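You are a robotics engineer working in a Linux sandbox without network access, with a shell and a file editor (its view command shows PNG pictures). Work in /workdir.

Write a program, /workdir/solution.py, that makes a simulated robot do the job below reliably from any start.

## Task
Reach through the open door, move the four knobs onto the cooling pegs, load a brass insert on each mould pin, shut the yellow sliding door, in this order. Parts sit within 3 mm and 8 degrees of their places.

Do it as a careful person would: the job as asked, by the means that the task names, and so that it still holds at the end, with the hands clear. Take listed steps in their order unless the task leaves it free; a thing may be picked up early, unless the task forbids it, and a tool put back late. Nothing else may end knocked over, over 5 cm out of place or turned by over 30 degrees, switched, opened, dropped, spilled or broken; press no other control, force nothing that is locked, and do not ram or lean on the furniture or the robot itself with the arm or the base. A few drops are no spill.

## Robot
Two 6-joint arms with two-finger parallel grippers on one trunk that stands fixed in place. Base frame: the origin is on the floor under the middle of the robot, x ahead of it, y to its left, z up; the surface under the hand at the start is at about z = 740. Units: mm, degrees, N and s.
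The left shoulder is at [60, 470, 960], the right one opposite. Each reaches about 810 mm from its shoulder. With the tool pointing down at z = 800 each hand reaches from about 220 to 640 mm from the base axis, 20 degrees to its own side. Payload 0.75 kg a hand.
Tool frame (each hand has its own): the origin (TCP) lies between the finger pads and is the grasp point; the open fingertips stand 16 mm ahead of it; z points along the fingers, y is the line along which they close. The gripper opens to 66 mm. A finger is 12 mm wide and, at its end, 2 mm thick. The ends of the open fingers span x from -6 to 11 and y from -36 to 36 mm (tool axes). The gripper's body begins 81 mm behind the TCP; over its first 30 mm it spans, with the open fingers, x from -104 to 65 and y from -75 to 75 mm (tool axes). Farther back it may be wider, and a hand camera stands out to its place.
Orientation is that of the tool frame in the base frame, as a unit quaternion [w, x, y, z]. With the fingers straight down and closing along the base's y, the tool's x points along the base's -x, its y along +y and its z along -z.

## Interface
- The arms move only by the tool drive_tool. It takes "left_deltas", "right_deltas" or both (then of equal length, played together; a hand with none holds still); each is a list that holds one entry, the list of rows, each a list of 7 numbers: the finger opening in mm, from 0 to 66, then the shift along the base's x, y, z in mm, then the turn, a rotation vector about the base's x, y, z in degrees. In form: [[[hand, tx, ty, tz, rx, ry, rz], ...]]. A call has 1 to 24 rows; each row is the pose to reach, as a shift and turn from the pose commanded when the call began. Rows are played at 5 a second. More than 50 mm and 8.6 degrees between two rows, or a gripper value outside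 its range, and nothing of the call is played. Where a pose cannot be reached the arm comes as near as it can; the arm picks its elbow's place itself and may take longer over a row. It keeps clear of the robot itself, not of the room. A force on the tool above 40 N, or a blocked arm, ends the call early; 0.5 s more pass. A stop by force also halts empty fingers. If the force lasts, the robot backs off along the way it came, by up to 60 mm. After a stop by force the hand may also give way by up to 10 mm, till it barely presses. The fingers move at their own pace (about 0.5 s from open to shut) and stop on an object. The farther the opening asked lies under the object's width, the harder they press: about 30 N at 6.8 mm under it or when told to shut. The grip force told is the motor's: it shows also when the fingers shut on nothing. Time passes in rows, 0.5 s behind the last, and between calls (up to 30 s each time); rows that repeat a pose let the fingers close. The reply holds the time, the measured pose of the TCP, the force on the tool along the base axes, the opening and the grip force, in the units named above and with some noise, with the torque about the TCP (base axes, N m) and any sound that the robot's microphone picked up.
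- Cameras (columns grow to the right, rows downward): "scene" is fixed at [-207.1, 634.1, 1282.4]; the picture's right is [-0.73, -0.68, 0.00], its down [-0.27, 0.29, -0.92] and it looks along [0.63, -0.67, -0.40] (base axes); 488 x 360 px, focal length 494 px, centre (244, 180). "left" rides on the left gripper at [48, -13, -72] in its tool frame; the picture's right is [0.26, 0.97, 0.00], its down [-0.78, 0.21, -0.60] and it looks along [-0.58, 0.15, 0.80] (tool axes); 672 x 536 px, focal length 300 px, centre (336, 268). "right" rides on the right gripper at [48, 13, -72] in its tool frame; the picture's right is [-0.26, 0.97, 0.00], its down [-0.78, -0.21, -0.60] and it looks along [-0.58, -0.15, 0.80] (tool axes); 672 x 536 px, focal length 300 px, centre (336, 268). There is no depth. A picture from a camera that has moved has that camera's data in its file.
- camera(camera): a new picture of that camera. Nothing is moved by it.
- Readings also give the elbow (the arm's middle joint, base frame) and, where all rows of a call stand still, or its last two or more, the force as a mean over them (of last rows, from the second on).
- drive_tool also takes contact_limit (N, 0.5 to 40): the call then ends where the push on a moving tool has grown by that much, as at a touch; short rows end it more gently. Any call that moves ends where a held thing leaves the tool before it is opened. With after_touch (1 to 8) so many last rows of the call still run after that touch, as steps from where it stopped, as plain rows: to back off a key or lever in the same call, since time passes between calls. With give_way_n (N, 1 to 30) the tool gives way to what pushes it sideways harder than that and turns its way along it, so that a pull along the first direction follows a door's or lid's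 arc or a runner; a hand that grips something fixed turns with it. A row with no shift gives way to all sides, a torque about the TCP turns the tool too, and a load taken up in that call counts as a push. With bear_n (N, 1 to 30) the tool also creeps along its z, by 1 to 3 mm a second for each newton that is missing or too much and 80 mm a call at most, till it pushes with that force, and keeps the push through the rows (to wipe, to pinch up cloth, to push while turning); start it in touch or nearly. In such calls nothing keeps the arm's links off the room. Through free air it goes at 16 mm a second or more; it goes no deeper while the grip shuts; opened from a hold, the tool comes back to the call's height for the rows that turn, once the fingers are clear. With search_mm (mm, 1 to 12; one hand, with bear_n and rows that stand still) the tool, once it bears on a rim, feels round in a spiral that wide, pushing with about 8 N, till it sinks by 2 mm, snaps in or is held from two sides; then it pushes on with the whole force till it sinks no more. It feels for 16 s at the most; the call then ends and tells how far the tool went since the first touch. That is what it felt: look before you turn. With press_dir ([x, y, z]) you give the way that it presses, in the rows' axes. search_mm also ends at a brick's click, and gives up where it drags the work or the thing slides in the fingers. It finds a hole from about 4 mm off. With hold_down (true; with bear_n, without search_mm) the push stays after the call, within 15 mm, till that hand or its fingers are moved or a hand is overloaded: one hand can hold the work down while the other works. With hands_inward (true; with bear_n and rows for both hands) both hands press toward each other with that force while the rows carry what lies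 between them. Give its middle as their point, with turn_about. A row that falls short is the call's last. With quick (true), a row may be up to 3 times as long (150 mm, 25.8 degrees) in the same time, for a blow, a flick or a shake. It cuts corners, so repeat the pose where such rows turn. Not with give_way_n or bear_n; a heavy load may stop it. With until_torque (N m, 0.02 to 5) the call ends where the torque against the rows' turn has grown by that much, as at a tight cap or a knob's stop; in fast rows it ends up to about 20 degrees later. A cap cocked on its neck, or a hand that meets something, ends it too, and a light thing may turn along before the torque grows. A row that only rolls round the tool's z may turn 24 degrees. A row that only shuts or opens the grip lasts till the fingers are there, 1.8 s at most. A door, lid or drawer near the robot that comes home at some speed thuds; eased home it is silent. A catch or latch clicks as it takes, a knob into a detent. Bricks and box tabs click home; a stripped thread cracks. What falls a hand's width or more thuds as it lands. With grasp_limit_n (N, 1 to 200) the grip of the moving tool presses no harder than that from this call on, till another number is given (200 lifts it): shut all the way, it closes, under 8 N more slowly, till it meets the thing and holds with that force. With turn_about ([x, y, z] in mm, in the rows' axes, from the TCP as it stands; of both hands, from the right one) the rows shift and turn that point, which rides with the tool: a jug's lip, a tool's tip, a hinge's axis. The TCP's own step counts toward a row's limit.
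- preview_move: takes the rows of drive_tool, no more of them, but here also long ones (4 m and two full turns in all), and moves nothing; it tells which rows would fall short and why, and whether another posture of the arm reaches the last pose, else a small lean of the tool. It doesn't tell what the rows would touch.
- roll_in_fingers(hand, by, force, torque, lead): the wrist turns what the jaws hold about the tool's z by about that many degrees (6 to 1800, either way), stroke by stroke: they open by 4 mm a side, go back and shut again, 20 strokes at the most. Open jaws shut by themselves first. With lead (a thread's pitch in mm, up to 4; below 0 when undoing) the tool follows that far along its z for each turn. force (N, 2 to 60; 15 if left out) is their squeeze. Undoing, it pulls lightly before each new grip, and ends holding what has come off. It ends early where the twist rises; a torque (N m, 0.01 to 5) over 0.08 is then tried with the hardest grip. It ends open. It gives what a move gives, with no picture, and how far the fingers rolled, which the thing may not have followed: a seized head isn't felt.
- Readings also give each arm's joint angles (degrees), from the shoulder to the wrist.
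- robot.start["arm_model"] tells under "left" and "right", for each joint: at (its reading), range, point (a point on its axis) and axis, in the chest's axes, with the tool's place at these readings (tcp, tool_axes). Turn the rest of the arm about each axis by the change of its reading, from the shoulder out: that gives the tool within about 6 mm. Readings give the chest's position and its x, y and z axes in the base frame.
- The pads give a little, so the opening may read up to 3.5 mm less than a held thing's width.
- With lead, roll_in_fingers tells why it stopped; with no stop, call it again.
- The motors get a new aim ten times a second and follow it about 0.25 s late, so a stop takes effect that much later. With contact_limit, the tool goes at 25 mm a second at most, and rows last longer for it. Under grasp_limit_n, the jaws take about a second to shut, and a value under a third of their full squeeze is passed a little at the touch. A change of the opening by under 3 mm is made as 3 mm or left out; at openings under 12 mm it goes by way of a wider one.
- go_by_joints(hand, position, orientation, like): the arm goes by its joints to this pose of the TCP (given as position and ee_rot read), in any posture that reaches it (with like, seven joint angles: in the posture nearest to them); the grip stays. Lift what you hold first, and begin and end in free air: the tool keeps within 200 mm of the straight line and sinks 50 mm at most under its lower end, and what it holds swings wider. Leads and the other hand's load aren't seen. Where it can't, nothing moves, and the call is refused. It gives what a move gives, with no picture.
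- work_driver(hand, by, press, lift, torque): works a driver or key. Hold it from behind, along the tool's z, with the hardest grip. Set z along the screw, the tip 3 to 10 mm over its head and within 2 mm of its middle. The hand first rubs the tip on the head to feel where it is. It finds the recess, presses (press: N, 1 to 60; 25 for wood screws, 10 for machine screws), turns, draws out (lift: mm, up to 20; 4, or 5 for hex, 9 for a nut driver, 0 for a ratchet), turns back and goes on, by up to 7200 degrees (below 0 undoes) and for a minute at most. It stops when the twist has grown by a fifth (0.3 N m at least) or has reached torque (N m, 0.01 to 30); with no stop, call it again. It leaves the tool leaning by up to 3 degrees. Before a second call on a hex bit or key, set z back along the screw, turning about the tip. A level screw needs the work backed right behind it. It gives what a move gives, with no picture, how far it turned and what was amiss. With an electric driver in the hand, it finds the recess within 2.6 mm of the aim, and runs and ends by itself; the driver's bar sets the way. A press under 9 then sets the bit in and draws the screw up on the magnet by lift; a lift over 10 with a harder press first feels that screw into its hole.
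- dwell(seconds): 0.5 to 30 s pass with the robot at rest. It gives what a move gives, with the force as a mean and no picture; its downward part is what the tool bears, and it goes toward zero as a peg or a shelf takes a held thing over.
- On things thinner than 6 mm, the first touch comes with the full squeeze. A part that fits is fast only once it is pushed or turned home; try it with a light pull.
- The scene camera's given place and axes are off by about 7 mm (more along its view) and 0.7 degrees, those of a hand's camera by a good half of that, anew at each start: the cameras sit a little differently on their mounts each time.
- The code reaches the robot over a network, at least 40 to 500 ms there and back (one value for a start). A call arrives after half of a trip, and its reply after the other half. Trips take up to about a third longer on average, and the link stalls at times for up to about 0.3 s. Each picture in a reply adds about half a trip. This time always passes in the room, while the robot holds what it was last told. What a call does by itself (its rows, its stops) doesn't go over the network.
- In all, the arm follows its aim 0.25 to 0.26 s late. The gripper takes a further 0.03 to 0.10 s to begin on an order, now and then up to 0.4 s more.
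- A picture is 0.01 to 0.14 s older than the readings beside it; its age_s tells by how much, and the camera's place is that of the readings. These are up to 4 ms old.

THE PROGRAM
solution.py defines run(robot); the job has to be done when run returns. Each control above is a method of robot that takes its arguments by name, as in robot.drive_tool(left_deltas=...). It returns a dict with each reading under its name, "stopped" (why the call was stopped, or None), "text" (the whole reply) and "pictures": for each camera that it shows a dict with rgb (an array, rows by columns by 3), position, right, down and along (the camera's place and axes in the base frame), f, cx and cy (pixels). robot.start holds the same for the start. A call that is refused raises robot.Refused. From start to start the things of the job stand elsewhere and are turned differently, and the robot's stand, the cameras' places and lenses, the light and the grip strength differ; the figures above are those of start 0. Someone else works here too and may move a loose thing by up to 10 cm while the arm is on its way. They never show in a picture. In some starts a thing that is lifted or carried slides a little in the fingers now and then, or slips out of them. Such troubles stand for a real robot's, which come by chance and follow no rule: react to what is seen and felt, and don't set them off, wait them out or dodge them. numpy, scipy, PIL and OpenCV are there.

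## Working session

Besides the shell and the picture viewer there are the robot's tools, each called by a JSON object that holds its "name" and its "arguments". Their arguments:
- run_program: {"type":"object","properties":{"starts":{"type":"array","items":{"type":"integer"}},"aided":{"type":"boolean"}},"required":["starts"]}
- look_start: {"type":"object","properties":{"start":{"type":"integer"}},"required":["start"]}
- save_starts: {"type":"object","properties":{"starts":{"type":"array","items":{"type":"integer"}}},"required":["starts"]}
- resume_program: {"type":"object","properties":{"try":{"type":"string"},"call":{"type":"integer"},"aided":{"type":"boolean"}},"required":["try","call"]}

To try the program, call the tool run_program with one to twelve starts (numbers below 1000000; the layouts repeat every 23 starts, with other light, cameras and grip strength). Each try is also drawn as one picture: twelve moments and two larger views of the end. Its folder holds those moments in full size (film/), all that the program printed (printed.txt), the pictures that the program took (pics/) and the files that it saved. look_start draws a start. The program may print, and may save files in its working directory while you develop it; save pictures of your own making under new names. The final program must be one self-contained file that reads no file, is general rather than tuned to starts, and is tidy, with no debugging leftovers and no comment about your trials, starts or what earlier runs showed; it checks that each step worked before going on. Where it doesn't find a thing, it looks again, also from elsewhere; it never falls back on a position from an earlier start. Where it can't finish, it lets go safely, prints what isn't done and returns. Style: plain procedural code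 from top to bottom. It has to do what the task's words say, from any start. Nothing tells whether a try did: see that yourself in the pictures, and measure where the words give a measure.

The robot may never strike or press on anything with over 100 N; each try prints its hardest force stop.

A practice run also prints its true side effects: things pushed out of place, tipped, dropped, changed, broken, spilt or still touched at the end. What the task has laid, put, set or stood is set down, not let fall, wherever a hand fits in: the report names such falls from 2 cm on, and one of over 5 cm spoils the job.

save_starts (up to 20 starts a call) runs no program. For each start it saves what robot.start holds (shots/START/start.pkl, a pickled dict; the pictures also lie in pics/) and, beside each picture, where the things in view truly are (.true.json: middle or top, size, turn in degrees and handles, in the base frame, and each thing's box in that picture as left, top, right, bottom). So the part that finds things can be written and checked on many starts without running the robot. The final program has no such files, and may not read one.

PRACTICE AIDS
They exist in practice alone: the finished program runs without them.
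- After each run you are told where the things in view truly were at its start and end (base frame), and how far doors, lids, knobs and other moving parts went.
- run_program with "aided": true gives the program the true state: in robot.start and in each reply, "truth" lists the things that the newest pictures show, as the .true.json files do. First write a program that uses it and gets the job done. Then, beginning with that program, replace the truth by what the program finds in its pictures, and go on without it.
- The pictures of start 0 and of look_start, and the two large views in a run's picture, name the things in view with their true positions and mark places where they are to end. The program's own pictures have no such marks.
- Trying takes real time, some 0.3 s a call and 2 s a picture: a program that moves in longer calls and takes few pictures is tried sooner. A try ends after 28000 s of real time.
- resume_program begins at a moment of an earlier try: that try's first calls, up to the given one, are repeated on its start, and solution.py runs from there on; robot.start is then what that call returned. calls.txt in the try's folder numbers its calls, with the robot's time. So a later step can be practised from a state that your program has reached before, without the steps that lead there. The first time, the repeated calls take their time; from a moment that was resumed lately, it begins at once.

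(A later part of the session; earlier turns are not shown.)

{"name": "run_program", "arguments": {"starts": [224,225,226,227,228,229,230,231,232,233,234,235], "aided": true}}

```text
start 224: the program ran to its end; ended at 1245 s after 519 calls; force stops 0; side effects: none; picture: runs/040_start224/film.png
truly, at the start (base frame, mm): fluted knob middle [458.0, 8.0, 849.0], turned -90.0 degrees; brass insert middle [398.0, 130.0, 763.0], turned -13.0 degrees; fluted knob middle [433.0, -54.0, 849.0], turned -90.0 degrees; fluted knob middle [517.0, 33.0, 849.0], turned -90.0 degrees; brass insert middle [301.0, -32.0, 747.0], turned -6.0 degrees; fluted knob middle [517.0, -54.0, 849.0], turned -90.0 degrees; brass insert middle [350.0, -60.0, 749.0], turned -87.0 degrees; yellow sliding door middle [394.0, 373.0, 1003.0], slid to 395.0 (shut 0.0, open 395.0); leaflet middle [526.0, -446.0, 873.0], turned -90.0 degrees
truly, at the end (base frame, mm): fluted knob middle [282.0, -165.0, 766.0], turned -110.0 degrees; brass insert middle [517.0, 33.0, 844.0], turned -40.0 degrees; fluted knob middle [282.0, -235.0, 766.0], turned -160.0 degrees; brass insert middle [517.0, -54.0, 844.0], turned 172.0 degrees; fluted knob middle [282.0, -95.0, 766.0], turned -150.0 degrees; fluted knob middle [282.0, -305.0, 766.0], turned -171.0 degrees; brass insert middle [433.0, -54.0, 844.0], turned -75.0 degrees; yellow sliding door middle [394.0, -22.0, 1003.0], slid to -0.0 (shut 0.0, open 395.0); leaflet middle [526.0, -446.0, 873.0], turned -90.0 degrees
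truly, parts that move: yellow sliding door slides from 0 (shut) to 395 (open) mm: 395 at the start, -0 to 395 on the way, -0 at the end
[88] Setback: not all inserts were found.
[519] Done.
[519] real 564 cpu 98

start 225: the program ran to its end; ended at 677 s after 368 calls; force stops 0; side effects: none; picture: runs/040_start225/film.png
truly, at the start (base frame, mm): fluted knob middle [453.0, 13.0, 849.0], turned -94.0 degrees; brass insert middle [343.0, 298.0, 749.0], turned -112.0 degrees; fluted knob middle [433.0, -54.0, 849.0], turned -90.0 degrees; brass insert middle [355.0, 153.0, 749.0], turned 61.0 degrees; fluted knob middle [517.0, 33.0, 849.0], turned -90.0 degrees; brass insert middle [394.0, 92.0, 763.0], turned -86.0 degrees; fluted knob middle [517.0, -54.0, 849.0], turned -90.0 degrees; brass insert middle [316.0, 80.0, 749.0], turned -105.0 degrees; yellow sliding door middle [394.0, 373.0, 1003.0], slid to 395.0 (shut 0.0, open 395.0)
truly, at the end (base frame, mm): fluted knob middle [282.0, -95.0, 766.0], turned -110.0 degrees; fluted knob middle [282.0, -305.0, 766.0], turned -173.0 degrees; brass insert middle [517.0, -54.0, 844.0], turned 41.0 degrees; fluted knob middle [282.0, -165.0, 766.0], turned -142.0 degrees; fluted knob middle [282.0, -235.0, 766.0], turned -143.0 degrees; yellow sliding door middle [394.0, -22.0, 1003.0], slid to -0.0 (shut 0.0, open 395.0); leaflet middle [499.0, -493.0, 873.0], turned -79.0 degrees
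truly, parts that move: yellow sliding door slides from 0 (shut) to 395 (open) mm: 395 at the start, -0 to 395 on the way, -0 at the end
[120] Setback: the knob lies otherwise than it seemed.
[170] Setback: the insert does not show where it was.
[368] Done.
[368] real 391 cpu 60

start 226: the program ran to its end; ended at 627 s after 346 calls; force stops 0; side effects: none; picture: runs/040_start226/film.png
truly, at the start (base frame, mm): fluted knob middle [439.0, 59.0, 849.0], turned -93.0 degrees; brass insert middle [311.0, 199.0, 749.0], turned -159.0 degrees; fluted knob middle [433.0, -4.0, 849.0], turned -90.0 degrees; brass insert middle [293.0, 290.0, 761.0], turned -151.0 degrees; fluted knob middle [517.0, 83.0, 849.0], turned -90.0 degrees; brass insert middle [336.0, -35.0, 749.0], turned -112.0 degrees; fluted knob middle [517.0, -4.0, 849.0], turned -90.0 degrees; brass insert middle [321.0, 18.0, 749.0], turned 92.0 degrees; yellow sliding door middle [394.0, 423.0, 1003.0], slid to 395.0 (shut 0.0, open 395.0); leaflet middle [395.0, -432.0, 873.0], turned -101.0 degrees
truly, at the end (base frame, mm): fluted knob middle [282.0, -45.0, 766.0], turned -112.0 degrees; fluted knob middle [282.0, -255.0, 766.0], turned -170.0 degrees; brass insert middle [517.0, -3.0, 844.0], turned 104.0 degrees; fluted knob middle [282.0, -115.0, 766.0], turned -130.0 degrees; fluted knob middle [282.0, -185.0, 766.0], turned 169.0 degrees; brass insert middle [517.0, 84.0, 844.0], turned 153.0 degrees; yellow sliding door middle [394.0, 28.0, 1003.0], slid to -0.0 (shut 0.0, open 395.0); leaflet middle [395.0, -432.0, 873.0], turned -101.0 degrees; sample cap middle [335.0, -740.0, 753.0], turned -90.0 degrees
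truly, parts that move: yellow sliding door slides from 0 (shut) to 395 (open) mm: 395 at the start, -0 to 395 on the way, -0 at the end
[346] Done.
[346] real 370 cpu 54

start 227: the program ran to its end; ended at 763 s after 399 calls; force stops 0; side effects: none; picture: runs/040_start227/film.png
truly, at the start (base frame, mm): fluted knob middle [509.0, -72.0, 849.0], turned -83.0 degrees; brass insert middle [410.0, 149.0, 749.0], turned 167.0 degrees; fluted knob middle [483.0, -154.0, 849.0], turned -90.0 degrees; brass insert middle [333.0, 20.0, 761.0], turned -138.0 degrees; fluted knob middle [567.0, -67.0, 849.0], turned -90.0 degrees; brass insert middle [292.0, 203.0, 749.0], turned 127.0 degrees; fluted knob middle [567.0, -154.0, 849.0], turned -90.0 degrees; brass insert middle [447.0, 25.0, 763.0], turned -63.0 degrees; yellow sliding door middle [444.0, 273.0, 1003.0], slid to 395.0 (shut 0.0, open 395.0)
truly, at the end (base frame, mm): fluted knob middle [332.0, -335.0, 766.0], turned 178.0 degrees; brass insert middle [567.0, -67.0, 844.0], turned 155.0 degrees; fluted knob middle [332.0, -195.0, 766.0], turned -90.0 degrees; fluted knob middle [332.0, -405.0, 766.0], turned 169.0 degrees; fluted knob middle [332.0, -265.0, 766.0], turned -9.0 degrees; brass insert middle [483.0, -154.0, 844.0], turned -93.0 degrees; yellow sliding door middle [444.0, -122.0, 1003.0], slid to -0.0 (shut 0.0, open 395.0)
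truly, parts that move: yellow sliding door slides from 0 (shut) to 395 (open) mm: 395 at the start, -0 to 395 on the way, -0 at the end
[196] Setback: the insert does not show where it was.
[399] Done.
[399] real 402 cpu 56

start 228: the program ran to its end; ended at 986 s after 500 calls; force stops 0; side effects: none; picture: runs/040_start228/film.png
truly, at the start (base frame, mm): fluted knob middle [452.0, 15.0, 849.0], turned -89.0 degrees; brass insert middle [284.0, 321.0, 749.0], turned 73.0 degrees; fluted knob middle [433.0, -54.0, 849.0], turned -90.0 degrees; fluted knob middle [517.0, 33.0, 849.0], turned -90.0 degrees; brass insert middle [330.0, 296.0, 749.0], turned 18.0 degrees; fluted knob middle [517.0, -54.0, 849.0], turned -90.0 degrees; brass insert middle [357.0, -76.0, 749.0], turned 84.0 degrees; yellow sliding door middle [394.0, 373.0, 1003.0], slid to 395.0 (shut 0.0, open 395.0)
truly, at the end (base frame, mm): fluted knob middle [282.0, -95.0, 766.0], turned -99.0 degrees; fluted knob middle [282.0, -235.0, 766.0], turned -150.0 degrees; brass insert middle [517.0, -53.0, 844.0], turned -16.0 degrees; fluted knob middle [282.0, -165.0, 766.0], turned -141.0 degrees; fluted knob middle [282.0, -305.0, 766.0], turned -150.0 degrees; yellow sliding door middle [394.0, -22.0, 1003.0], slid to -0.0 (shut 0.0, open 395.0); leaflet middle [435.0, -473.0, 873.0], turned -98.0 degrees
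truly, parts that move: yellow sliding door slides from 0 (shut) to 395 (open) mm: 395 at the start, -0 to 395 on the way, -0 at the end
[63] Setback: not all inserts were found.
[500] Done.
[500] real 499 cpu 84

start 229: the program ran to its end; ended at 638 s after 364 calls; force stops 0; side effects: none; picture: runs/040_start229/film.png
truly, at the start (base frame, mm): fluted knob middle [455.0, 110.0, 849.0], turned -78.0 degrees; brass insert middle [354.0, 375.0, 749.0], turned 13.0 degrees; fluted knob middle [433.0, 47.0, 849.0], turned -90.0 degrees; brass insert middle [387.0, 187.0, 763.0], turned -45.0 degrees; fluted knob middle [517.0, 134.0, 849.0], turned -90.0 degrees; brass insert middle [276.0, 409.0, 749.0], turned -69.0 degrees; fluted knob middle [517.0, 47.0, 849.0], turned -90.0 degrees; brass insert middle [394.0, 78.0, 763.0], turned -52.0 degrees; yellow sliding door middle [394.0, 473.0, 1003.0], slid to 395.0 (shut 0.0, open 395.0); leaflet middle [496.0, -392.0, 873.0], turned -78.0 degrees
truly, at the end (base frame, mm): fluted knob middle [282.0, 6.0, 766.0], turned -97.0 degrees; brass insert middle [517.0, 47.0, 844.0], turned 35.0 degrees; fluted knob middle [282.0, -205.0, 766.0], turned -161.0 degrees; brass insert middle [517.0, 134.0, 844.0], turned -84.0 degrees; fluted knob middle [282.0, -65.0, 766.0], turned -131.0 degrees; brass insert middle [433.0, 47.0, 844.0], turned 18.0 degrees; fluted knob middle [282.0, -135.0, 766.0], turned -120.0 degrees; yellow sliding door middle [394.0, 78.0, 1003.0], slid to -0.0 (shut 0.0, open 395.0); leaflet middle [496.0, -392.0, 873.0], turned -78.0 degrees; sample cap middle [335.0, -690.0, 753.0], turned -90.0 degrees
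truly, parts that move: yellow sliding door slides from 0 (shut) to 395 (open) mm: 395 at the start, -0 to 395 on the way, -0 at the end
[99] Setback: the knob has turned in the fingers.
[364] Done.
[364] real 381 cpu 58

start 230: the program ran to its end; ended at 708 s after 392 calls; force stops 0; side effects: none; picture: runs/040_start230/film.png
truly, at the start (base frame, mm): fluted knob middle [456.0, 11.0, 849.0], turned -88.0 degrees; brass insert middle [387.0, 54.0, 763.0], turned 32.0 degrees; fluted knob middle [433.0, -54.0, 849.0], turned -90.0 degrees; brass insert middle [278.0, 313.0, 749.0], turned 17.0 degrees; fluted knob middle [517.0, 33.0, 849.0], turned -90.0 degrees; brass insert middle [363.0, 145.0, 747.0], turned -91.0 degrees; fluted knob middle [517.0, -54.0, 849.0], turned -90.0 degrees; brass insert middle [268.0, -87.0, 761.0], turned -102.0 degrees; yellow sliding door middle [394.0, 373.0, 1003.0], slid to 395.0 (shut 0.0, open 395.0)
truly, at the end (base frame, mm): fluted knob middle [282.0, -95.0, 766.0], turned -108.0 degrees; fluted knob middle [282.0, -235.0, 766.0], turned 179.0 degrees; fluted knob middle [282.0, -165.0, 766.0], turned -141.0 degrees; brass insert middle [433.0, -53.0, 844.0], turned 4.0 degrees; fluted knob middle [282.0, -305.0, 766.0], turned -170.0 degrees; brass insert middle [517.0, -54.0, 844.0], turned 140.0 degrees; yellow sliding door middle [394.0, -22.0, 1003.0], slid to -0.0 (shut 0.0, open 395.0); leaflet middle [496.0, -494.0, 873.0], turned -96.0 degrees
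truly, parts that move: yellow sliding door slides from 0 (shut) to 395 (open) mm: 395 at the start, -0 to 395 on the way, -0 at the end
[392] Done.
[392] real 410 cpu 61

start 231: the program ran to its end; ended at 732 s after 364 calls; force stops 0; side effects: none; picture: runs/040_start231/film.png
truly, at the start (base frame, mm): fluted knob middle [433.0, 134.0, 849.0], turned -90.0 degrees; brass insert middle [319.0, 289.0, 749.0], turned 60.0 degrees; fluted knob middle [439.0, 72.0, 849.0], turned -88.0 degrees; brass insert middle [282.0, 216.0, 761.0], turned -149.0 degrees; fluted knob middle [517.0, 134.0, 849.0], turned -90.0 degrees; brass insert middle [350.0, 374.0, 749.0], turned 70.0 degrees; fluted knob middle [517.0, 47.0, 849.0], turned -90.0 degrees; brass insert middle [271.0, 307.0, 761.0], turned 175.0 degrees; yellow sliding door middle [394.0, 473.0, 1003.0], slid to 395.0 (shut 0.0, open 395.0); leaflet middle [531.0, -366.0, 873.0], turned -79.0 degrees
truly, at the end (base frame, mm): fluted knob middle [282.0, 5.0, 766.0], turned -110.0 degrees; brass insert middle [433.0, 47.0, 844.0], turned 43.0 degrees; fluted knob middle [282.0, -205.0, 766.0], turned -180.0 degrees; brass insert middle [433.0, 134.0, 844.0], turned -149.0 degrees; fluted knob middle [282.0, -65.0, 766.0], turned -120.0 degrees; brass insert middle [517.0, 47.0, 844.0], turned 64.0 degrees; fluted knob middle [282.0, -135.0, 766.0], turned -121.0 degrees; brass insert middle [517.0, 134.0, 844.0], turned 73.0 degrees; yellow sliding door middle [394.0, 78.0, 1003.0], slid to -0.0 (shut 0.0, open 395.0); leaflet middle [531.0, -366.0, 873.0], turned -79.0 degrees; sample cap middle [335.0, -690.0, 753.0], turned -90.0 degrees
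truly, parts that move: yellow sliding door slides from 0 (shut) to 395 (open) mm: 395 at the start, -0 to 395 on the way, -0 at the end
[364] Done.
[364] real 393 cpu 55

start 232: the program ran to its end; ended at 697 s after 374 calls; force stops 0; side effects: none; picture: runs/040_start232/film.png
truly, at the start (base frame, mm): fluted knob middle [433.0, 83.0, 849.0], turned -90.0 degrees; brass insert middle [315.0, 331.0, 749.0], turned 151.0 degrees; fluted knob middle [433.0, -4.0, 849.0], turned -90.0 degrees; brass insert middle [368.0, 327.0, 749.0], turned -56.0 degrees; fluted knob middle [517.0, 83.0, 849.0], turned -90.0 degrees; brass insert middle [394.0, 125.0, 763.0], turned -15.0 degrees; fluted knob middle [497.0, 19.0, 849.0], turned -93.0 degrees; brass insert middle [358.0, 244.0, 747.0], turned 89.0 degrees; yellow sliding door middle [394.0, 423.0, 1003.0], slid to 395.0 (shut 0.0, open 395.0)
truly, at the end (base frame, mm): fluted knob middle [282.0, -45.0, 766.0], turned -120.0 degrees; brass insert middle [433.0, -4.0, 844.0], turned 66.0 degrees; fluted knob middle [282.0, -115.0, 766.0], turned -130.0 degrees; fluted knob middle [282.0, -185.0, 766.0], turned -93.0 degrees; brass insert middle [517.0, -3.0, 844.0], turned -132.0 degrees; yellow sliding door middle [394.0, 28.0, 1003.0], slid to -0.0 (shut 0.0, open 395.0); leaflet middle [588.0, -421.0, 873.0], turned -106.0 degrees; sample cap middle [335.0, -740.0, 753.0], turned -90.0 degrees
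truly, parts that move: yellow sliding door slides from 0 (shut) to 395 (open) mm: 395 at the start, -0 to 395 on the way, -0 at the end
[374] Done.
[374] real 408 cpu 62

start 233: the program ran to its end; ended at 971 s after 509 calls; force stops 0; side effects: none; picture: runs/040_start233/film.png
truly, at the start (base frame, mm): fluted knob middle [446.0, -89.0, 849.0], turned -95.0 degrees; brass insert middle [374.0, 75.0, 749.0], turned 127.0 degrees; fluted knob middle [433.0, -154.0, 849.0], turned -90.0 degrees; brass insert middle [276.0, -130.0, 749.0], turned -120.0 degrees; fluted knob middle [517.0, -67.0, 849.0], turned -90.0 degrees; brass insert middle [326.0, 4.0, 749.0], turned -116.0 degrees; fluted knob middle [517.0, -154.0, 849.0], turned -90.0 degrees; brass insert middle [327.0, 87.0, 749.0], turned 121.0 degrees; yellow sliding door middle [394.0, 273.0, 1003.0], slid to 395.0 (shut 0.0, open 395.0)
truly, at the end (base frame, mm): fluted knob middle [282.0, -195.0, 766.0], turned -127.0 degrees; brass insert middle [433.0, -66.0, 844.0], turned 118.0 degrees; fluted knob middle [282.0, -265.0, 766.0], turned -71.0 degrees; brass insert middle [433.0, -154.0, 844.0], turned -161.0 degrees; fluted knob middle [282.0, -405.0, 766.0], turned -161.0 degrees; brass insert middle [517.0, -154.0, 844.0], turned -120.0 degrees; fluted knob middle [282.0, -335.0, 766.0], turned 170.0 degrees; yellow sliding door middle [394.0, -122.0, 1003.0], slid to -0.0 (shut 0.0, open 395.0); leaflet middle [494.0, -571.0, 873.0], turned -83.0 degrees
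truly, parts that move: yellow sliding door slides from 0 (shut) to 395 (open) mm: 395 at the start, -0 to 395 on the way, -0 at the end
[288] Setback: the insert does not show where it was.
[305] Setback: the fingers missed the insert.
[311] Setback: the insert lies otherwise than it seemed.
[509] Done.
[509] real 516 cpu 87

start 234: the program ran to its end; ended at 672 s after 339 calls; force stops 0; side effects: none; picture: runs/040_start234/film.png
truly, at the start (base frame, mm): fluted knob middle [509.0, -71.0, 849.0], turned -94.0 degrees; brass insert middle [406.0, 36.0, 749.0], turned 45.0 degrees; fluted knob middle [483.0, -154.0, 849.0], turned -90.0 degrees; brass insert middle [388.0, -146.0, 749.0], turned 57.0 degrees; fluted knob middle [567.0, -67.0, 849.0], turned -90.0 degrees; brass insert middle [308.0, 83.0, 761.0], turned -49.0 degrees; fluted knob middle [567.0, -154.0, 849.0], turned -90.0 degrees; brass insert middle [305.0, 216.0, 749.0], turned -94.0 degrees; yellow sliding door middle [444.0, 273.0, 1003.0], slid to 395.0 (shut 0.0, open 395.0)
truly, at the end (base frame, mm): fluted knob middle [332.0, -335.0, 766.0], turned 170.0 degrees; brass insert middle [567.0, -67.0, 844.0], turned 107.0 degrees; fluted knob middle [332.0, -195.0, 766.0], turned -82.0 degrees; brass insert middle [483.0, -154.0, 844.0], turned 60.0 degrees; fluted knob middle [332.0, -405.0, 766.0], turned -172.0 degrees; brass insert middle [567.0, -154.0, 844.0], turned -71.0 degrees; fluted knob middle [332.0, -265.0, 766.0], turned -8.0 degrees; brass insert middle [483.0, -66.0, 844.0], turned 136.0 degrees; yellow sliding door middle [444.0, -122.0, 1003.0], slid to -0.0 (shut 0.0, open 395.0); leaflet middle [582.0, -578.0, 873.0], turned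 -101.0 degrees
truly, parts that move: yellow sliding door slides from 0 (shut) to 395 (open) mm: 395 at the start, -0 to 395 on the way, -0 at the end
[220] Setback: the insert does not show where it was.
[339] Done.
[339] real 378 cpu 54

start 235: the program ran to its end; ended at 1405 s after 686 calls; force stops 0; side effects: none; picture: runs/040_start235/film.png
truly, at the start (base frame, mm): fluted knob middle [483.0, -67.0, 849.0], turned -90.0 degrees; brass insert middle [310.0, 208.0, 749.0], turned -126.0 degrees; fluted knob middle [483.0, -154.0, 849.0], turned -90.0 degrees; brass insert middle [325.0, -71.0, 749.0], turned 147.0 degrees; fluted knob middle [549.0, -85.0, 849.0], turned -101.0 degrees; brass insert middle [363.0, -13.0, 747.0], turned -90.0 degrees; fluted knob middle [567.0, -154.0, 849.0], turned -90.0 degrees; yellow sliding door middle [444.0, 273.0, 1003.0], slid to 395.0 (shut 0.0, open 395.0)
truly, at the end (base frame, mm): fluted knob middle [332.0, -195.0, 766.0], turned -112.0 degrees; fluted knob middle [332.0, -405.0, 766.0], turned -108.0 degrees; brass insert middle [567.0, -154.0, 844.0], turned -165.0 degrees; fluted knob middle [332.0, -265.0, 766.0], turned -178.0 degrees; fluted knob middle [332.0, -335.0, 766.0], turned 160.0 degrees; brass insert middle [567.0, -67.0, 844.0], turned 163.0 degrees; yellow sliding door middle [444.0, -122.0, 1003.0], slid to -0.0 (shut 0.0, open 395.0); leaflet middle [577.0, -575.0, 873.0], turned -89.0 degrees
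truly, parts that move: yellow sliding door slides from 0 (shut) to 395 (open) mm: 395 at the start, -0 to 395 on the way, -0 at the end
[63] Setback: not all inserts were found.
[79]    heard: thud | stopped in row 6 (right hand): the held thing left the tool; the commanded pose is now the measured one
[79] Setback: the knob slipped out of the fingers.
[137] Setback: not all inserts were found.
[314] Setback: the insert does not show where it was.
[379] Setback: not all inserts were found.
[686] Done.
[686] real 687 cpu 151
```

```bash
cd /workdir && ls src dev | head -100 && python3 dev/verify.py 40 2>&1 | tail -30
```

```text
dev:
G.pkl
R31.npy
R32.npy
ba.py
base0.py
base1.py
cams.pkl
cams2.pkl
dbg.py
dbg_hooks.py
e1.py
e2.py
e3.py
e4.py
e5.py
e6.py
ed.py
final_candidate_1.py
geo.py
held.pkl
kin.py
lastpics.py
lv.py
mont.py
mouldpics.py
off.py
picsheet.py
plot.py
rp.py
src_before_cover
src_before_held
src_hooks
sv.py
t1.py
t10.py
t11.py
t12.py
t13.py
t14.py
t15.py
t16.py
t17.py
t18.py
t19.py
t2.py
t20.py
t21.py
t22.py
t23.py
t24.py
t25.py
t26.py
t27.py
t28.py
t29.py
t3.py
t30.py
t31.py
t32.py
t33.py
t34.py
t35.py
t36.py
t4.py
t40.py
t41.py
t42.py
t43.py
t44.py
t45.py
t46.py
t47.py
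t48.py
t49.py
t5.py
t50.py
t51.py
t52.py
t53.py
t54.py
t6.py
t60.py
t61.py
t62.py
t63.py
t64.py
t65.py
t66.py
t67.py
t68.py
t69.py
t7.py
t70.py
t8.py
t80.py
t81.py
t82.py
t83.py
t84.py
040_start224  insert 0.3/0 0.2/0 0.3/0 0.2/0 knob 0.4/0 0.4/0 0.4/0 0.4/0 F [(21, 426), (19, 507), (17, 428), (17, 424)] leant 0 thud 0
040_start225  insert 0.3/0 0.2/0 0.8/0 0.2/0 knob 0.4/0 0.4/0 0.4/0 0.4/0 F [(25, 111), (20, 356), (19, 198), (19, 110)] leant 0 thud 0
040_start226  insert 0.8/0 1.0/0 0.8/0 1.0/0 knob 0.4/0 0.4/0 0.4/0 0.4/0 F [(19, 334), (14, 147), (14, 113), (11, 333)] leant 0 thud 0
040_start227  insert 0.3/0 0.2/0 0.8/0 0.2/0 knob 0.4/0 0.4/0 0.4/0 0.4/0 F [(22, 386), (21, 382), (20, 383), (20, 379)] leant 0 thud 0
040_start228  insert 0.3/0 1.0/0 0.8/0 0.2/0 knob 0.4/0 0.4/0 0.4/0 0.4/0 F [(26, 488), (19, 202), (19, 201), (18, 405)] leant 0 thud 0
040_start229  insert 0.8/0 1.0/0 0.8/0 1.0/0 knob 1.4/0 0.4/0 0.4/0 0.4/0 F [(22, 114), (19, 352), (18, 155), (16, 351)] leant 0 thud 0
040_start230  insert 0.8/0 0.2/0 0.8/0 1.0/0 knob 0.4/0 0.4/0 0.4/0 0.4/0 F [(24, 380), (18, 107), (17, 379), (15, 179)] leant 0 thud 0
040_start231  insert 0.8/0 1.0/0 0.8/0 1.0/0 knob 0.4/0 0.4/0 0.4/0 0.4/0 F [(21, 120), (17, 81), (15, 161), (14, 205)] leant 0 thud 0
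040_start232  insert 0.8/0 1.0/0 0.3/0 0.2/0 knob 0.4/0 0.4/0 0.4/0 0.4/0 F [(22, 362), (18, 361), (17, 107), (14, 179)] leant 0 thud 0
040_start233  insert 0.3/0 0.2/0 0.8/0 0.2/0 knob 0.4/0 0.4/0 0.4/0 0.4/0 F [(29, 501), (26, 502), (26, 500), (20, 499)] leant 0 thud 0
040_start234  insert 0.3/0 0.2/0 0.8/0 0.2/0 knob 0.4/0 0.4/0 0.4/0 0.4/0 F [(21, 327), (21, 134), (19, 331), (19, 328)] leant 0 thud 0
040_start235  insert 0.3/0 0.2/0 0.8/0 0.2/0 knob 0.4/0 0.4/0 0.4/0 0.4/0 F [(19, 549), (18, 678), (18, 677), (17, 675)] leant 0 thud 1
```

```bash
cd /workdir && cat src/p[0-9].py > solution.py && wc solution.py && grep -n -E "truth|open\(|pickle" solution.py; awk 'length > 120' solution.py | wc -l; python3 -m pyflakes solution.py 2>&1 | head; diff <(cat dev/final_candidate_1.py) solution.py
```

```text
  2198  13387 108009 solution.py
0
python3.13: No module named pyflakes
1054,1055c1054,1055
<     """Measure how the held part sits between the fingers. It may have slid, most likely down, but
<     hardly toward the camera, although glare makes it look so."""
---
>     """Measure how the held part sits between the fingers. It may be where it was gripped, or have
>     slid, most likely down, but hardly toward the camera, although glare makes it look so."""
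1072,1079c1072,1083
<     centres = centre + grid(np.arange(-9, 9.1, 1.0), np.arange(-18, 9.1, 0.75)) @ frame[:, ::2].T
<     guesses = []
<     for tilted in rotation(np.outer(range(-45, 46, 9), axes[:, 1])) @ axis:
<         scores = rough_scores(whole, part.kind, centres, tilted) - unlikeliness(centres, tilted)
<         guesses.append((scores.max(), centres[np.argmax(scores)], tilted))
<     fits = [fit_from(centre, axis, (0.6, 0.7, 1.0, 1.0, 2.0, 1.0))]
<     fits += [fit_from(*guess[1:], (1.0, 0.7, 2.0, 1.0, 4.0, 1.0))
<              for guess in sorted(guesses, key=lambda guess: -guess[0])[:3]]
---
>     def best_fits(centres, count):
>         guesses = []
>         for tilted in rotation(np.outer(range(-45, 46, 9), axes[:, 1])) @ axis:
>             scores = rough_scores(whole, part.kind, centres, tilted) - unlikeliness(centres, tilted)
>             guesses.append((scores.max(), centres[np.argmax(scores)], tilted))
>         return [fit_from(*guess[1:], (1.0, 0.7, 2.0, 1.0, 4.0, 1.0))
>                 for guess in sorted(guesses, key=lambda guess: -guess[0])[:count]]
> 
>     gripped, near = position + axes @ arm.gripped_at, np.arange(-3, 3.1, 0.75)
>     fits = [fit_from(centre, axis, (0.6, 0.7, 1.0, 1.0, 2.0, 1.0)),
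>             *best_fits(centre + grid(np.arange(-9, 9.1, 1.0), np.arange(-18, 9.1, 0.75)) @ frame[:, ::2].T, 3),
>             *best_fits(gripped + grid(near, near) @ frame[:, ::2].T, 2)]
1081c1085
<     sight, at_first = np.array([fit.centre, position + axes @ arm.gripped_at]) - view.camera.position
---
>     sight, at_first = np.array([fit.centre, gripped]) - view.camera.position
1972a1977,1978
>     if not among(part, world.parts):
>         world.lost.add(part.kind.name)
```

{"name": "run_program", "arguments": {"starts": [300,301,302,303,304,305,306,307,308,309,310,311], "aided": false}}

```text
start 300: the program ran to its end; ended at 768 s after 394 calls; force stops 0; side effects: none; picture: runs/041_start300/film.png
truly, at the start (base frame, mm): fluted knob middle [433.0, 133.0, 849.0], turned -90.0 degrees; brass insert middle [319.0, 289.0, 749.0], turned 60.0 degrees; fluted knob middle [439.0, 72.0, 849.0], turned -88.0 degrees; brass insert middle [282.0, 216.0, 761.0], turned -149.0 degrees; fluted knob middle [517.0, 133.0, 849.0], turned -90.0 degrees; brass insert middle [350.0, 374.0, 749.0], turned 70.0 degrees; fluted knob middle [517.0, 46.0, 849.0], turned -90.0 degrees; brass insert middle [271.0, 307.0, 761.0], turned 175.0 degrees; yellow sliding door middle [394.0, 473.0, 1003.0], slid to 395.0 (shut 0.0, open 395.0); leaflet middle [531.0, -367.0, 873.0], turned -79.0 degrees
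truly, at the end (base frame, mm): fluted knob middle [282.0, 5.0, 766.0], turned -110.0 degrees; brass insert middle [517.0, 47.0, 844.0], turned 37.0 degrees; fluted knob middle [282.0, -205.0, 766.0], turned -149.0 degrees; brass insert middle [433.0, 134.0, 844.0], turned -152.0 degrees; fluted knob middle [282.0, -65.0, 766.0], turned -120.0 degrees; brass insert middle [433.0, 46.0, 844.0], turned 97.0 degrees; fluted knob middle [282.0, -135.0, 766.0], turned -117.0 degrees; brass insert middle [517.0, 134.0, 844.0], turned 73.0 degrees; yellow sliding door middle [394.0, 78.0, 1003.0], slid to -0.0 (shut 0.0, open 395.0); leaflet middle [531.0, -367.0, 873.0], turned -79.0 degrees; sample cap middle [335.0, -690.0, 753.0], turned -90.0 degrees
truly, parts that move: yellow sliding door slides from 0 (shut) to 395 (open) mm: 395 at the start, -0 to 395 on the way, -0 at the end
Setback: the knob does not show where it was.
Done.

start 301: the program ran to its end; ended at 704 s after 372 calls; force stops 0; side effects: none; picture: runs/041_start301/film.png
truly, at the start (base frame, mm): fluted knob middle [433.0, 83.0, 849.0], turned -90.0 degrees; brass insert middle [315.0, 331.0, 749.0], turned 151.0 degrees; fluted knob middle [433.0, -4.0, 849.0], turned -90.0 degrees; brass insert middle [368.0, 327.0, 749.0], turned -56.0 degrees; fluted knob middle [517.0, 83.0, 849.0], turned -90.0 degrees; brass insert middle [394.0, 125.0, 763.0], turned -15.0 degrees; fluted knob middle [497.0, 19.0, 849.0], turned -93.0 degrees; brass insert middle [358.0, 244.0, 747.0], turned 89.0 degrees; yellow sliding door middle [394.0, 423.0, 1003.0], slid to 395.0 (shut 0.0, open 395.0)
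truly, at the end (base frame, mm): fluted knob middle [282.0, -45.0, 766.0], turned -109.0 degrees; fluted knob middle [282.0, -255.0, 766.0], turned -171.0 degrees; brass insert middle [517.0, 84.0, 844.0], turned -77.0 degrees; fluted knob middle [282.0, -115.0, 766.0], turned -130.0 degrees; fluted knob middle [282.0, -185.0, 766.0], turned -137.0 degrees; brass insert middle [517.0, -4.0, 844.0], turned -128.0 degrees; yellow sliding door middle [394.0, 28.0, 1003.0], slid to -0.0 (shut 0.0, open 395.0); leaflet middle [588.0, -421.0, 873.0], turned -106.0 degrees; sample cap middle [335.0, -740.0, 753.0], turned -90.0 degrees
truly, parts that move: yellow sliding door slides from 0 (shut) to 395 (open) mm: 395 at the start, -0 to 395 on the way, -0 at the end
Setback: the insert does not show where it was.
Done.

start 302: the program ran to its end; ended at 649 s after 339 calls; force stops 0; side effects: none; picture: runs/041_start302/film.png
truly, at the start (base frame, mm): fluted knob middle [446.0, -89.0, 849.0], turned -95.0 degrees; brass insert middle [374.0, 75.0, 749.0], turned 127.0 degrees; fluted knob middle [433.0, -154.0, 849.0], turned -90.0 degrees; brass insert middle [276.0, -130.0, 749.0], turned -120.0 degrees; fluted knob middle [517.0, -67.0, 849.0], turned -90.0 degrees; brass insert middle [326.0, 4.0, 749.0], turned -116.0 degrees; fluted knob middle [517.0, -154.0, 849.0], turned -90.0 degrees; brass insert middle [327.0, 87.0, 749.0], turned 121.0 degrees; yellow sliding door middle [394.0, 273.0, 1003.0], slid to 395.0 (shut 0.0, open 395.0); leaflet middle [494.0, -571.0, 873.0], turned -83.0 degrees
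truly, at the end (base frame, mm): fluted knob middle [282.0, -195.0, 766.0], turned -127.0 degrees; brass insert middle [433.0, -66.0, 844.0], turned 82.0 degrees; fluted knob middle [282.0, -265.0, 766.0], turned -70.0 degrees; brass insert middle [433.0, -154.0, 844.0], turned -141.0 degrees; fluted knob middle [282.0, -405.0, 766.0], turned -161.0 degrees; brass insert middle [517.0, -154.0, 844.0], turned -126.0 degrees; fluted knob middle [282.0, -335.0, 766.0], turned 180.0 degrees; brass insert middle [517.0, -67.0, 844.0], turned 32.0 degrees; yellow sliding door middle [394.0, -122.0, 1003.0], slid to 0.0 (shut 0.0, open 395.0); leaflet middle [494.0, -571.0, 873.0], turned -83.0 degrees
truly, parts that move: yellow sliding door slides from 0 (shut) to 395 (open) mm: 395 at the start, 0 to 395 on the way, 0 at the end
Done.

start 303: the program ran to its end; ended at 564 s after 334 calls; force stops 0; side effects: none; picture: runs/041_start303/film.png
truly, at the start (base frame, mm): fluted knob middle [509.0, -71.0, 849.0], turned -94.0 degrees; brass insert middle [406.0, 36.0, 749.0], turned 45.0 degrees; fluted knob middle [483.0, -154.0, 849.0], turned -90.0 degrees; brass insert middle [388.0, -146.0, 749.0], turned 57.0 degrees; fluted knob middle [567.0, -67.0, 849.0], turned -90.0 degrees; brass insert middle [308.0, 83.0, 761.0], turned -49.0 degrees; fluted knob middle [567.0, -154.0, 849.0], turned -90.0 degrees; brass insert middle [305.0, 216.0, 749.0], turned -94.0 degrees; yellow sliding door middle [444.0, 273.0, 1003.0], slid to 395.0 (shut 0.0, open 395.0)
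truly, at the end (base frame, mm): fluted knob middle [332.0, -335.0, 766.0], turned 173.0 degrees; brass insert middle [567.0, -66.0, 844.0], turned 58.0 degrees; fluted knob middle [332.0, -195.0, 766.0], turned -90.0 degrees; fluted knob middle [332.0, -405.0, 766.0], turned 171.0 degrees; brass insert middle [567.0, -154.0, 844.0], turned -83.0 degrees; fluted knob middle [332.0, -265.0, 766.0], turned -10.0 degrees; brass insert middle [483.0, -67.0, 844.0], turned 142.0 degrees; yellow sliding door middle [444.0, -121.0, 1003.0], slid to 0.2 (shut 0.0, open 395.0); leaflet middle [582.0, -578.0, 873.0], turned -101.0 degrees
truly, parts that move: yellow sliding door slides from 0 (shut) to 395 (open) mm: 395 at the start, 0.2 to 395 on the way, 0.2 at the end
Done.

start 304: the program ran to its end; ended at 968 s after 498 calls; force stops 0; side effects: none; picture: runs/041_start304/film.png
truly, at the start (base frame, mm): fluted knob middle [483.0, -67.0, 849.0], turned -90.0 degrees; brass insert middle [310.0, 208.0, 749.0], turned -126.0 degrees; fluted knob middle [483.0, -154.0, 849.0], turned -90.0 degrees; brass insert middle [325.0, -71.0, 749.0], turned 147.0 degrees; fluted knob middle [549.0, -85.0, 849.0], turned -101.0 degrees; brass insert middle [363.0, -13.0, 747.0], turned -90.0 degrees; fluted knob middle [567.0, -154.0, 849.0], turned -90.0 degrees; yellow sliding door middle [444.0, 273.0, 1003.0], slid to 395.0 (shut 0.0, open 395.0)
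truly, at the end (base frame, mm): fluted knob middle [332.0, -265.0, 766.0], turned -171.0 degrees; fluted knob middle [332.0, -195.0, 766.0], turned -59.0 degrees; brass insert middle [567.0, -154.0, 844.0], turned 100.0 degrees; fluted knob middle [332.0, -405.0, 766.0], turned -172.0 degrees; fluted knob middle [332.0, -335.0, 766.0], turned -180.0 degrees; brass insert middle [567.0, -67.0, 844.0], turned -5.0 degrees; yellow sliding door middle [444.0, -122.0, 1003.0], slid to -0.0 (shut 0.0, open 395.0); leaflet middle [577.0, -575.0, 873.0], turned -89.0 degrees
truly, parts that move: yellow sliding door slides from 0 (shut) to 395 (open) mm: 395 at the start, -0 to 395 on the way, -0 at the end
Setback: not all inserts were found.
Setback: the insert does not show where it was.
Done.

start 305: the program ran to its end; ended at 618 s after 344 calls; force stops 0; side effects: none; picture: runs/041_start305/film.png
truly, at the start (base frame, mm): fluted knob middle [458.0, 14.0, 849.0], turned -97.0 degrees; brass insert middle [355.0, 304.0, 749.0], turned 125.0 degrees; fluted knob middle [433.0, -54.0, 849.0], turned -90.0 degrees; brass insert middle [327.0, 183.0, 749.0], turned 99.0 degrees; fluted knob middle [517.0, 33.0, 849.0], turned -90.0 degrees; brass insert middle [348.0, 149.0, 749.0], turned 170.0 degrees; fluted knob middle [517.0, -54.0, 849.0], turned -90.0 degrees; brass insert middle [346.0, 59.0, 749.0], turned -19.0 degrees; yellow sliding door middle [394.0, 373.0, 1003.0], slid to 395.0 (shut 0.0, open 395.0)
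truly, at the end (base frame, mm): fluted knob middle [282.0, -165.0, 766.0], turned -115.0 degrees; brass insert middle [517.0, -54.0, 844.0], turned 64.0 degrees; fluted knob middle [282.0, -235.0, 766.0], turned 178.0 degrees; brass insert middle [517.0, 34.0, 844.0], turned 39.0 degrees; fluted knob middle [282.0, -95.0, 766.0], turned -141.0 degrees; fluted knob middle [282.0, -305.0, 766.0], turned -170.0 degrees; yellow sliding door middle [394.0, -22.0, 1003.0], slid to -0.0 (shut 0.0, open 395.0); leaflet middle [477.0, -488.0, 873.0], turned -101.0 degrees
truly, parts that move: yellow sliding door slides from 0 (shut) to 395 (open) mm: 395 at the start, -0 to 395 on the way, -0 at the end
Done.

start 306: the program ran to its end; ended at 1004 s after 507 calls; force stops 0; side effects: none; picture: runs/041_start306/film.png
truly, at the start (base frame, mm): fluted knob middle [451.0, -43.0, 849.0], turned -88.0 degrees; brass insert middle [324.0, 37.0, 749.0], turned 90.0 degrees; fluted knob middle [433.0, -104.0, 849.0], turned -90.0 degrees; fluted knob middle [517.0, -17.0, 849.0], turned -90.0 degrees; brass insert middle [392.0, 111.0, 763.0], turned -8.0 degrees; fluted knob middle [517.0, -104.0, 849.0], turned -90.0 degrees; brass insert middle [340.0, -134.0, 749.0], turned 50.0 degrees; yellow sliding door middle [394.0, 323.0, 1003.0], slid to 395.0 (shut 0.0, open 395.0)
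truly, at the end (base frame, mm): fluted knob middle [282.0, -285.0, 766.0], turned 141.0 degrees; brass insert middle [517.0, -104.0, 844.0], turned 107.0 degrees; fluted knob middle [282.0, -145.0, 766.0], turned -100.0 degrees; brass insert middle [517.0, -17.0, 844.0], turned -104.0 degrees; fluted knob middle [282.0, -355.0, 766.0], turned -170.0 degrees; brass insert middle [433.0, -16.0, 844.0], turned -51.0 degrees; fluted knob middle [282.0, -215.0, 766.0], turned 28.0 degrees; yellow sliding door middle [394.0, -72.0, 1003.0], slid to -0.0 (shut 0.0, open 395.0); leaflet middle [485.0, -544.0, 873.0], turned -92.0 degrees
truly, parts that move: yellow sliding door slides from 0 (shut) to 395 (open) mm: 395 at the start, -0 to 395 on the way, -0 at the end
Setback: not all inserts were found.
Setback: the knob has turned in the fingers.
Done.

start 307: the program ran to its end; ended at 747 s after 363 calls; force stops 0; side effects: none; picture: runs/041_start307/film.png
truly, at the start (base frame, mm): fluted knob middle [452.0, 8.0, 849.0], turned -89.0 degrees; brass insert middle [316.0, 250.0, 749.0], turned -131.0 degrees; fluted knob middle [433.0, -54.0, 849.0], turned -90.0 degrees; brass insert middle [359.0, 152.0, 749.0], turned 37.0 degrees; fluted knob middle [517.0, 33.0, 849.0], turned -90.0 degrees; brass insert middle [335.0, 55.0, 749.0], turned 81.0 degrees; fluted knob middle [517.0, -54.0, 849.0], turned -90.0 degrees; brass insert middle [355.0, 91.0, 749.0], turned 82.0 degrees; yellow sliding door middle [394.0, 373.0, 1003.0], slid to 395.0 (shut 0.0, open 395.0)
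truly, at the end (base frame, mm): fluted knob middle [282.0, -95.0, 766.0], turned -155.0 degrees; brass insert middle [517.0, 34.0, 844.0], turned 169.0 degrees; fluted knob middle [282.0, -165.0, 766.0], turned -13.0 degrees; fluted knob middle [282.0, -235.0, 766.0], turned 140.0 degrees; brass insert middle [517.0, -54.0, 844.0], turned 52.0 degrees; fluted knob middle [282.0, -305.0, 766.0], turned -159.0 degrees; yellow sliding door middle [394.0, -22.0, 1003.0], slid to -0.0 (shut 0.0, open 395.0); leaflet middle [434.0, -506.0, 873.0], turned -97.0 degrees
truly, parts that move: yellow sliding door slides from 0 (shut) to 395 (open) mm: 395 at the start, -0 to 395 on the way, -0 at the end
Setback: the knob does not show where it was.
Done.

start 308: the program ran to its end; ended at 663 s after 389 calls; force stops 0; side effects: none; picture: runs/041_start308/film.png
truly, at the start (base frame, mm): fluted knob middle [455.0, 20.0, 849.0], turned -94.0 degrees; brass insert middle [338.0, -73.0, 749.0], turned 47.0 degrees; fluted knob middle [433.0, -54.0, 849.0], turned -90.0 degrees; brass insert middle [261.0, 317.0, 749.0], turned -81.0 degrees; fluted knob middle [517.0, 33.0, 849.0], turned -90.0 degrees; brass insert middle [375.0, -23.0, 749.0], turned -56.0 degrees; fluted knob middle [517.0, -54.0, 849.0], turned -90.0 degrees; brass insert middle [394.0, -120.0, 763.0], turned -116.0 degrees; yellow sliding door middle [394.0, 373.0, 1003.0], slid to 395.0 (shut 0.0, open 395.0)
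truly, at the end (base frame, mm): fluted knob middle [282.0, -95.0, 766.0], turned -112.0 degrees; brass insert middle [517.0, 34.0, 844.0], turned 91.0 degrees; fluted knob middle [282.0, -235.0, 766.0], turned 179.0 degrees; fluted knob middle [282.0, -165.0, 766.0], turned -139.0 degrees; brass insert middle [517.0, -54.0, 844.0], turned -125.0 degrees; fluted knob middle [282.0, -305.0, 766.0], turned -170.0 degrees; yellow sliding door middle [394.0, -22.0, 1003.0], slid to -0.0 (shut 0.0, open 395.0); leaflet middle [559.0, -486.0, 873.0], turned -77.0 degrees
truly, parts that move: yellow sliding door slides from 0 (shut) to 395 (open) mm: 395 at the start, -0 to 395 on the way, -0 at the end
Done.

start 309: the program ran to its end; ended at 1064 s after 534 calls; force stops 0; side effects: none; picture: runs/041_start309/film.png
truly, at the start (base frame, mm): fluted knob middle [433.0, -17.0, 849.0], turned -90.0 degrees; fluted knob middle [433.0, -104.0, 849.0], turned -90.0 degrees; fluted knob middle [517.0, -17.0, 849.0], turned -90.0 degrees; brass insert middle [341.0, -119.0, 749.0], turned -131.0 degrees; fluted knob middle [495.0, -78.0, 849.0], turned -97.0 degrees; brass insert middle [281.0, -63.0, 749.0], turned -117.0 degrees; yellow sliding door middle [394.0, 323.0, 1003.0], slid to 395.0 (shut 0.0, open 395.0); leaflet middle [541.0, -524.0, 873.0], turned -76.0 degrees
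truly, at the end (base frame, mm): fluted knob middle [282.0, -285.0, 766.0], turned 160.0 degrees; brass insert middle [517.0, -17.0, 844.0], turned 64.0 degrees; fluted knob middle [282.0, -215.0, 766.0], turned -88.0 degrees; brass insert middle [517.0, -104.0, 844.0], turned -155.0 degrees; fluted knob middle [282.0, -145.0, 766.0], turned -11.0 degrees; brass insert middle [433.0, -104.0, 844.0], turned -120.0 degrees; fluted knob middle [282.0, -355.0, 766.0], turned -137.0 degrees; yellow sliding door middle [394.0, -72.0, 1003.0], slid to 0.1 (shut 0.0, open 395.0); leaflet middle [541.0, -524.0, 873.0], turned -76.0 degrees
truly, parts that move: yellow sliding door slides from 0 (shut) to 395 (open) mm: 395 at the start, 0.1 to 395 on the way, 0.1 at the end
Setback: not all inserts were found.
Done.

start 310: the program ran to its end; ended at 604 s after 352 calls; force stops 0; side effects: none; picture: runs/041_start310/film.png
truly, at the start (base frame, mm): fluted knob middle [433.0, 134.0, 849.0], turned -90.0 degrees; brass insert middle [340.0, 396.0, 749.0], turned 155.0 degrees; fluted knob middle [449.0, 67.0, 849.0], turned -83.0 degrees; brass insert middle [324.0, 37.0, 749.0], turned -91.0 degrees; fluted knob middle [517.0, 134.0, 849.0], turned -90.0 degrees; brass insert middle [366.0, 243.0, 749.0], turned 150.0 degrees; fluted knob middle [517.0, 47.0, 849.0], turned -90.0 degrees; brass insert middle [261.0, 417.0, 749.0], turned -17.0 degrees; yellow sliding door middle [394.0, 473.0, 1003.0], slid to 395.0 (shut 0.0, open 395.0)
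truly, at the end (base frame, mm): fluted knob middle [282.0, 5.0, 766.0], turned -109.0 degrees; brass insert middle [433.0, 47.0, 844.0], turned 174.0 degrees; fluted knob middle [282.0, -205.0, 766.0], turned -173.0 degrees; brass insert middle [433.0, 134.0, 844.0], turned -142.0 degrees; fluted knob middle [282.0, -65.0, 766.0], turned -129.0 degrees; brass insert middle [517.0, 47.0, 844.0], turned 112.0 degrees; fluted knob middle [282.0, -135.0, 766.0], turned -130.0 degrees; brass insert middle [517.0, 134.0, 844.0], turned -178.0 degrees; yellow sliding door middle [394.0, 78.0, 1003.0], slid to -0.0 (shut 0.0, open 395.0); leaflet middle [540.0, -381.0, 873.0], turned -83.0 degrees; sample cap middle [335.0, -690.0, 753.0], turned -90.0 degrees
truly, parts that move: yellow sliding door slides from 0 (shut) to 395 (open) mm: 395 at the start, -0 to 395 on the way, -0 at the end
Done.

start 311: the program ran to its end; ended at 641 s after 346 calls; force stops 0; side effects: none; picture: runs/041_start311/film.png
truly, at the start (base frame, mm): fluted knob middle [433.0, 33.0, 849.0], turned -90.0 degrees; brass insert middle [350.0, 40.0, 749.0], turned -42.0 degrees; fluted knob middle [433.0, -54.0, 849.0], turned -90.0 degrees; brass insert middle [352.0, 160.0, 747.0], turned 90.0 degrees; fluted knob middle [493.0, 13.0, 849.0], turned -86.0 degrees; brass insert middle [287.0, -34.0, 749.0], turned -139.0 degrees; fluted knob middle [517.0, -54.0, 849.0], turned -90.0 degrees; brass insert middle [322.0, 100.0, 749.0], turned -77.0 degrees; yellow sliding door middle [394.0, 373.0, 1003.0], slid to 395.0 (shut 0.0, open 395.0); leaflet middle [488.0, -478.0, 873.0], turned -88.0 degrees
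truly, at the end (base frame, mm): brass insert middle [517.0, -54.0, 844.0], turned -27.0 degrees; fluted knob middle [282.0, -305.0, 766.0], turned -170.0 degrees; yellow sliding door middle [394.0, -22.0, 1003.0], slid to -0.0 (shut 0.0, open 395.0); leaflet middle [488.0, -478.0, 873.0], turned -88.0 degrees
truly, parts that move: yellow sliding door slides from 0 (shut) to 395 (open) mm: 395 at the start, -0 to 395 on the way, -0 at the end
Done.
```

```bash
cd /workdir && cat dev/mouldpics.py && cat dev/lastpics.py && python3 dev/mouldpics.py 41 301:475:40 303:525:-110 304:525:-110 305:475:-10 306:475:-60 307:475:-10 308:475:-10 309:475:-60 311:475:-10; ls runs/041_start311 runs/041_start311/pics | head -30
```

```text
# mouldpics.py RUN START:X:Y ... : of the program's last pictures, the one that shows the mould best, cropped
import sys,glob,json,cv2,numpy as np
ims=[]
for a in sys.argv[2:]:
    s,x,y=a.split(':'); c=np.array([float(x),float(y),844.])
    f=sorted(glob.glob(f'/workdir/runs/{int(sys.argv[1]):03d}_start{s}/pics/*.png'),key=lambda p:int(p.split('/')[-1].split('_')[0]))
    best=None
    for p in [p for p in f if 'scene' not in p][-9:]:
        j=json.load(open(p[:-4]+'.json')); R=np.array([j[k] for k in ('right','down','along')]); P=c+np.array([(a,b,0) for a in (42,-42) for b in (44,-44)])
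        q=(P-j['position'])@R.T; px=q[:,:2]/q[:,2:]*j['f']+[j['cx'],j['cy']]
        if (q[:,2]>0).all() and px.min()>25 and px[:,0].max()<650 and px[:,1].max()<510:
            d=q[:,2].mean()
            if best is None or d<best[0]: best=(d,p,px.mean(0))
    d,p,m=best; im=cv2.imread(p); x0=int(np.clip(m[0]-190,0,672-380)); y0=int(np.clip(m[1]-150,0,536-300))
    im=im[y0:y0+300,x0:x0+380].copy(); cv2.putText(im,s+' '+p.split('/')[-1][:-4]+' of '+f[-1].split('/')[-1][:3],(4,292),0,.6,(0,0,255),2); ims.append(im)
while len(ims)%4: ims.append(np.zeros_like(ims[0]))
cv2.imwrite('/workdir/pics/mould.png',np.vstack([np.hstack(ims[k:k+4]) for k in range(0,len(ims),4)]))
# lastpics.py RUN START... : the last pictures that the program took
import sys,glob,cv2,numpy as np
rows=[]
for s in sys.argv[2:]:
    f=sorted(glob.glob(f'/workdir/runs/{int(sys.argv[1]):03d}_start{s}/pics/*.png'),key=lambda p:int(p.split('/')[-1].split('_')[0]))
    f=[p for p in f if 'scene' not in p][-8:]
    ims=[]
    for p in f:
        im=cv2.resize(cv2.imread(p),(470,375),interpolation=cv2.INTER_AREA); cv2.putText(im,s+' '+p.split('/')[-1][:-4],(4,18),0,.6,(0,0,255),2); ims.append(im)
    rows+=[np.hstack(ims[:4]),np.hstack(ims[4:])]
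cv2.imwrite('/workdir/pics/last.png',np.vstack(rows))
runs/041_start311:
calls.txt
film
film.png
pics
printed.txt
solution.py

runs/041_start311/pics:
000_left.json
000_left.png
000_right.json
000_right.png
000_scene.json
000_scene.png
006_left.json
006_left.png
007_right.json
007_right.png
013_left.json
013_left.png
019_left.json
019_left.png
024_left.json
024_left.png
028_left.json
028_left.png
030_left.json
030_left.png
045_left.json
```

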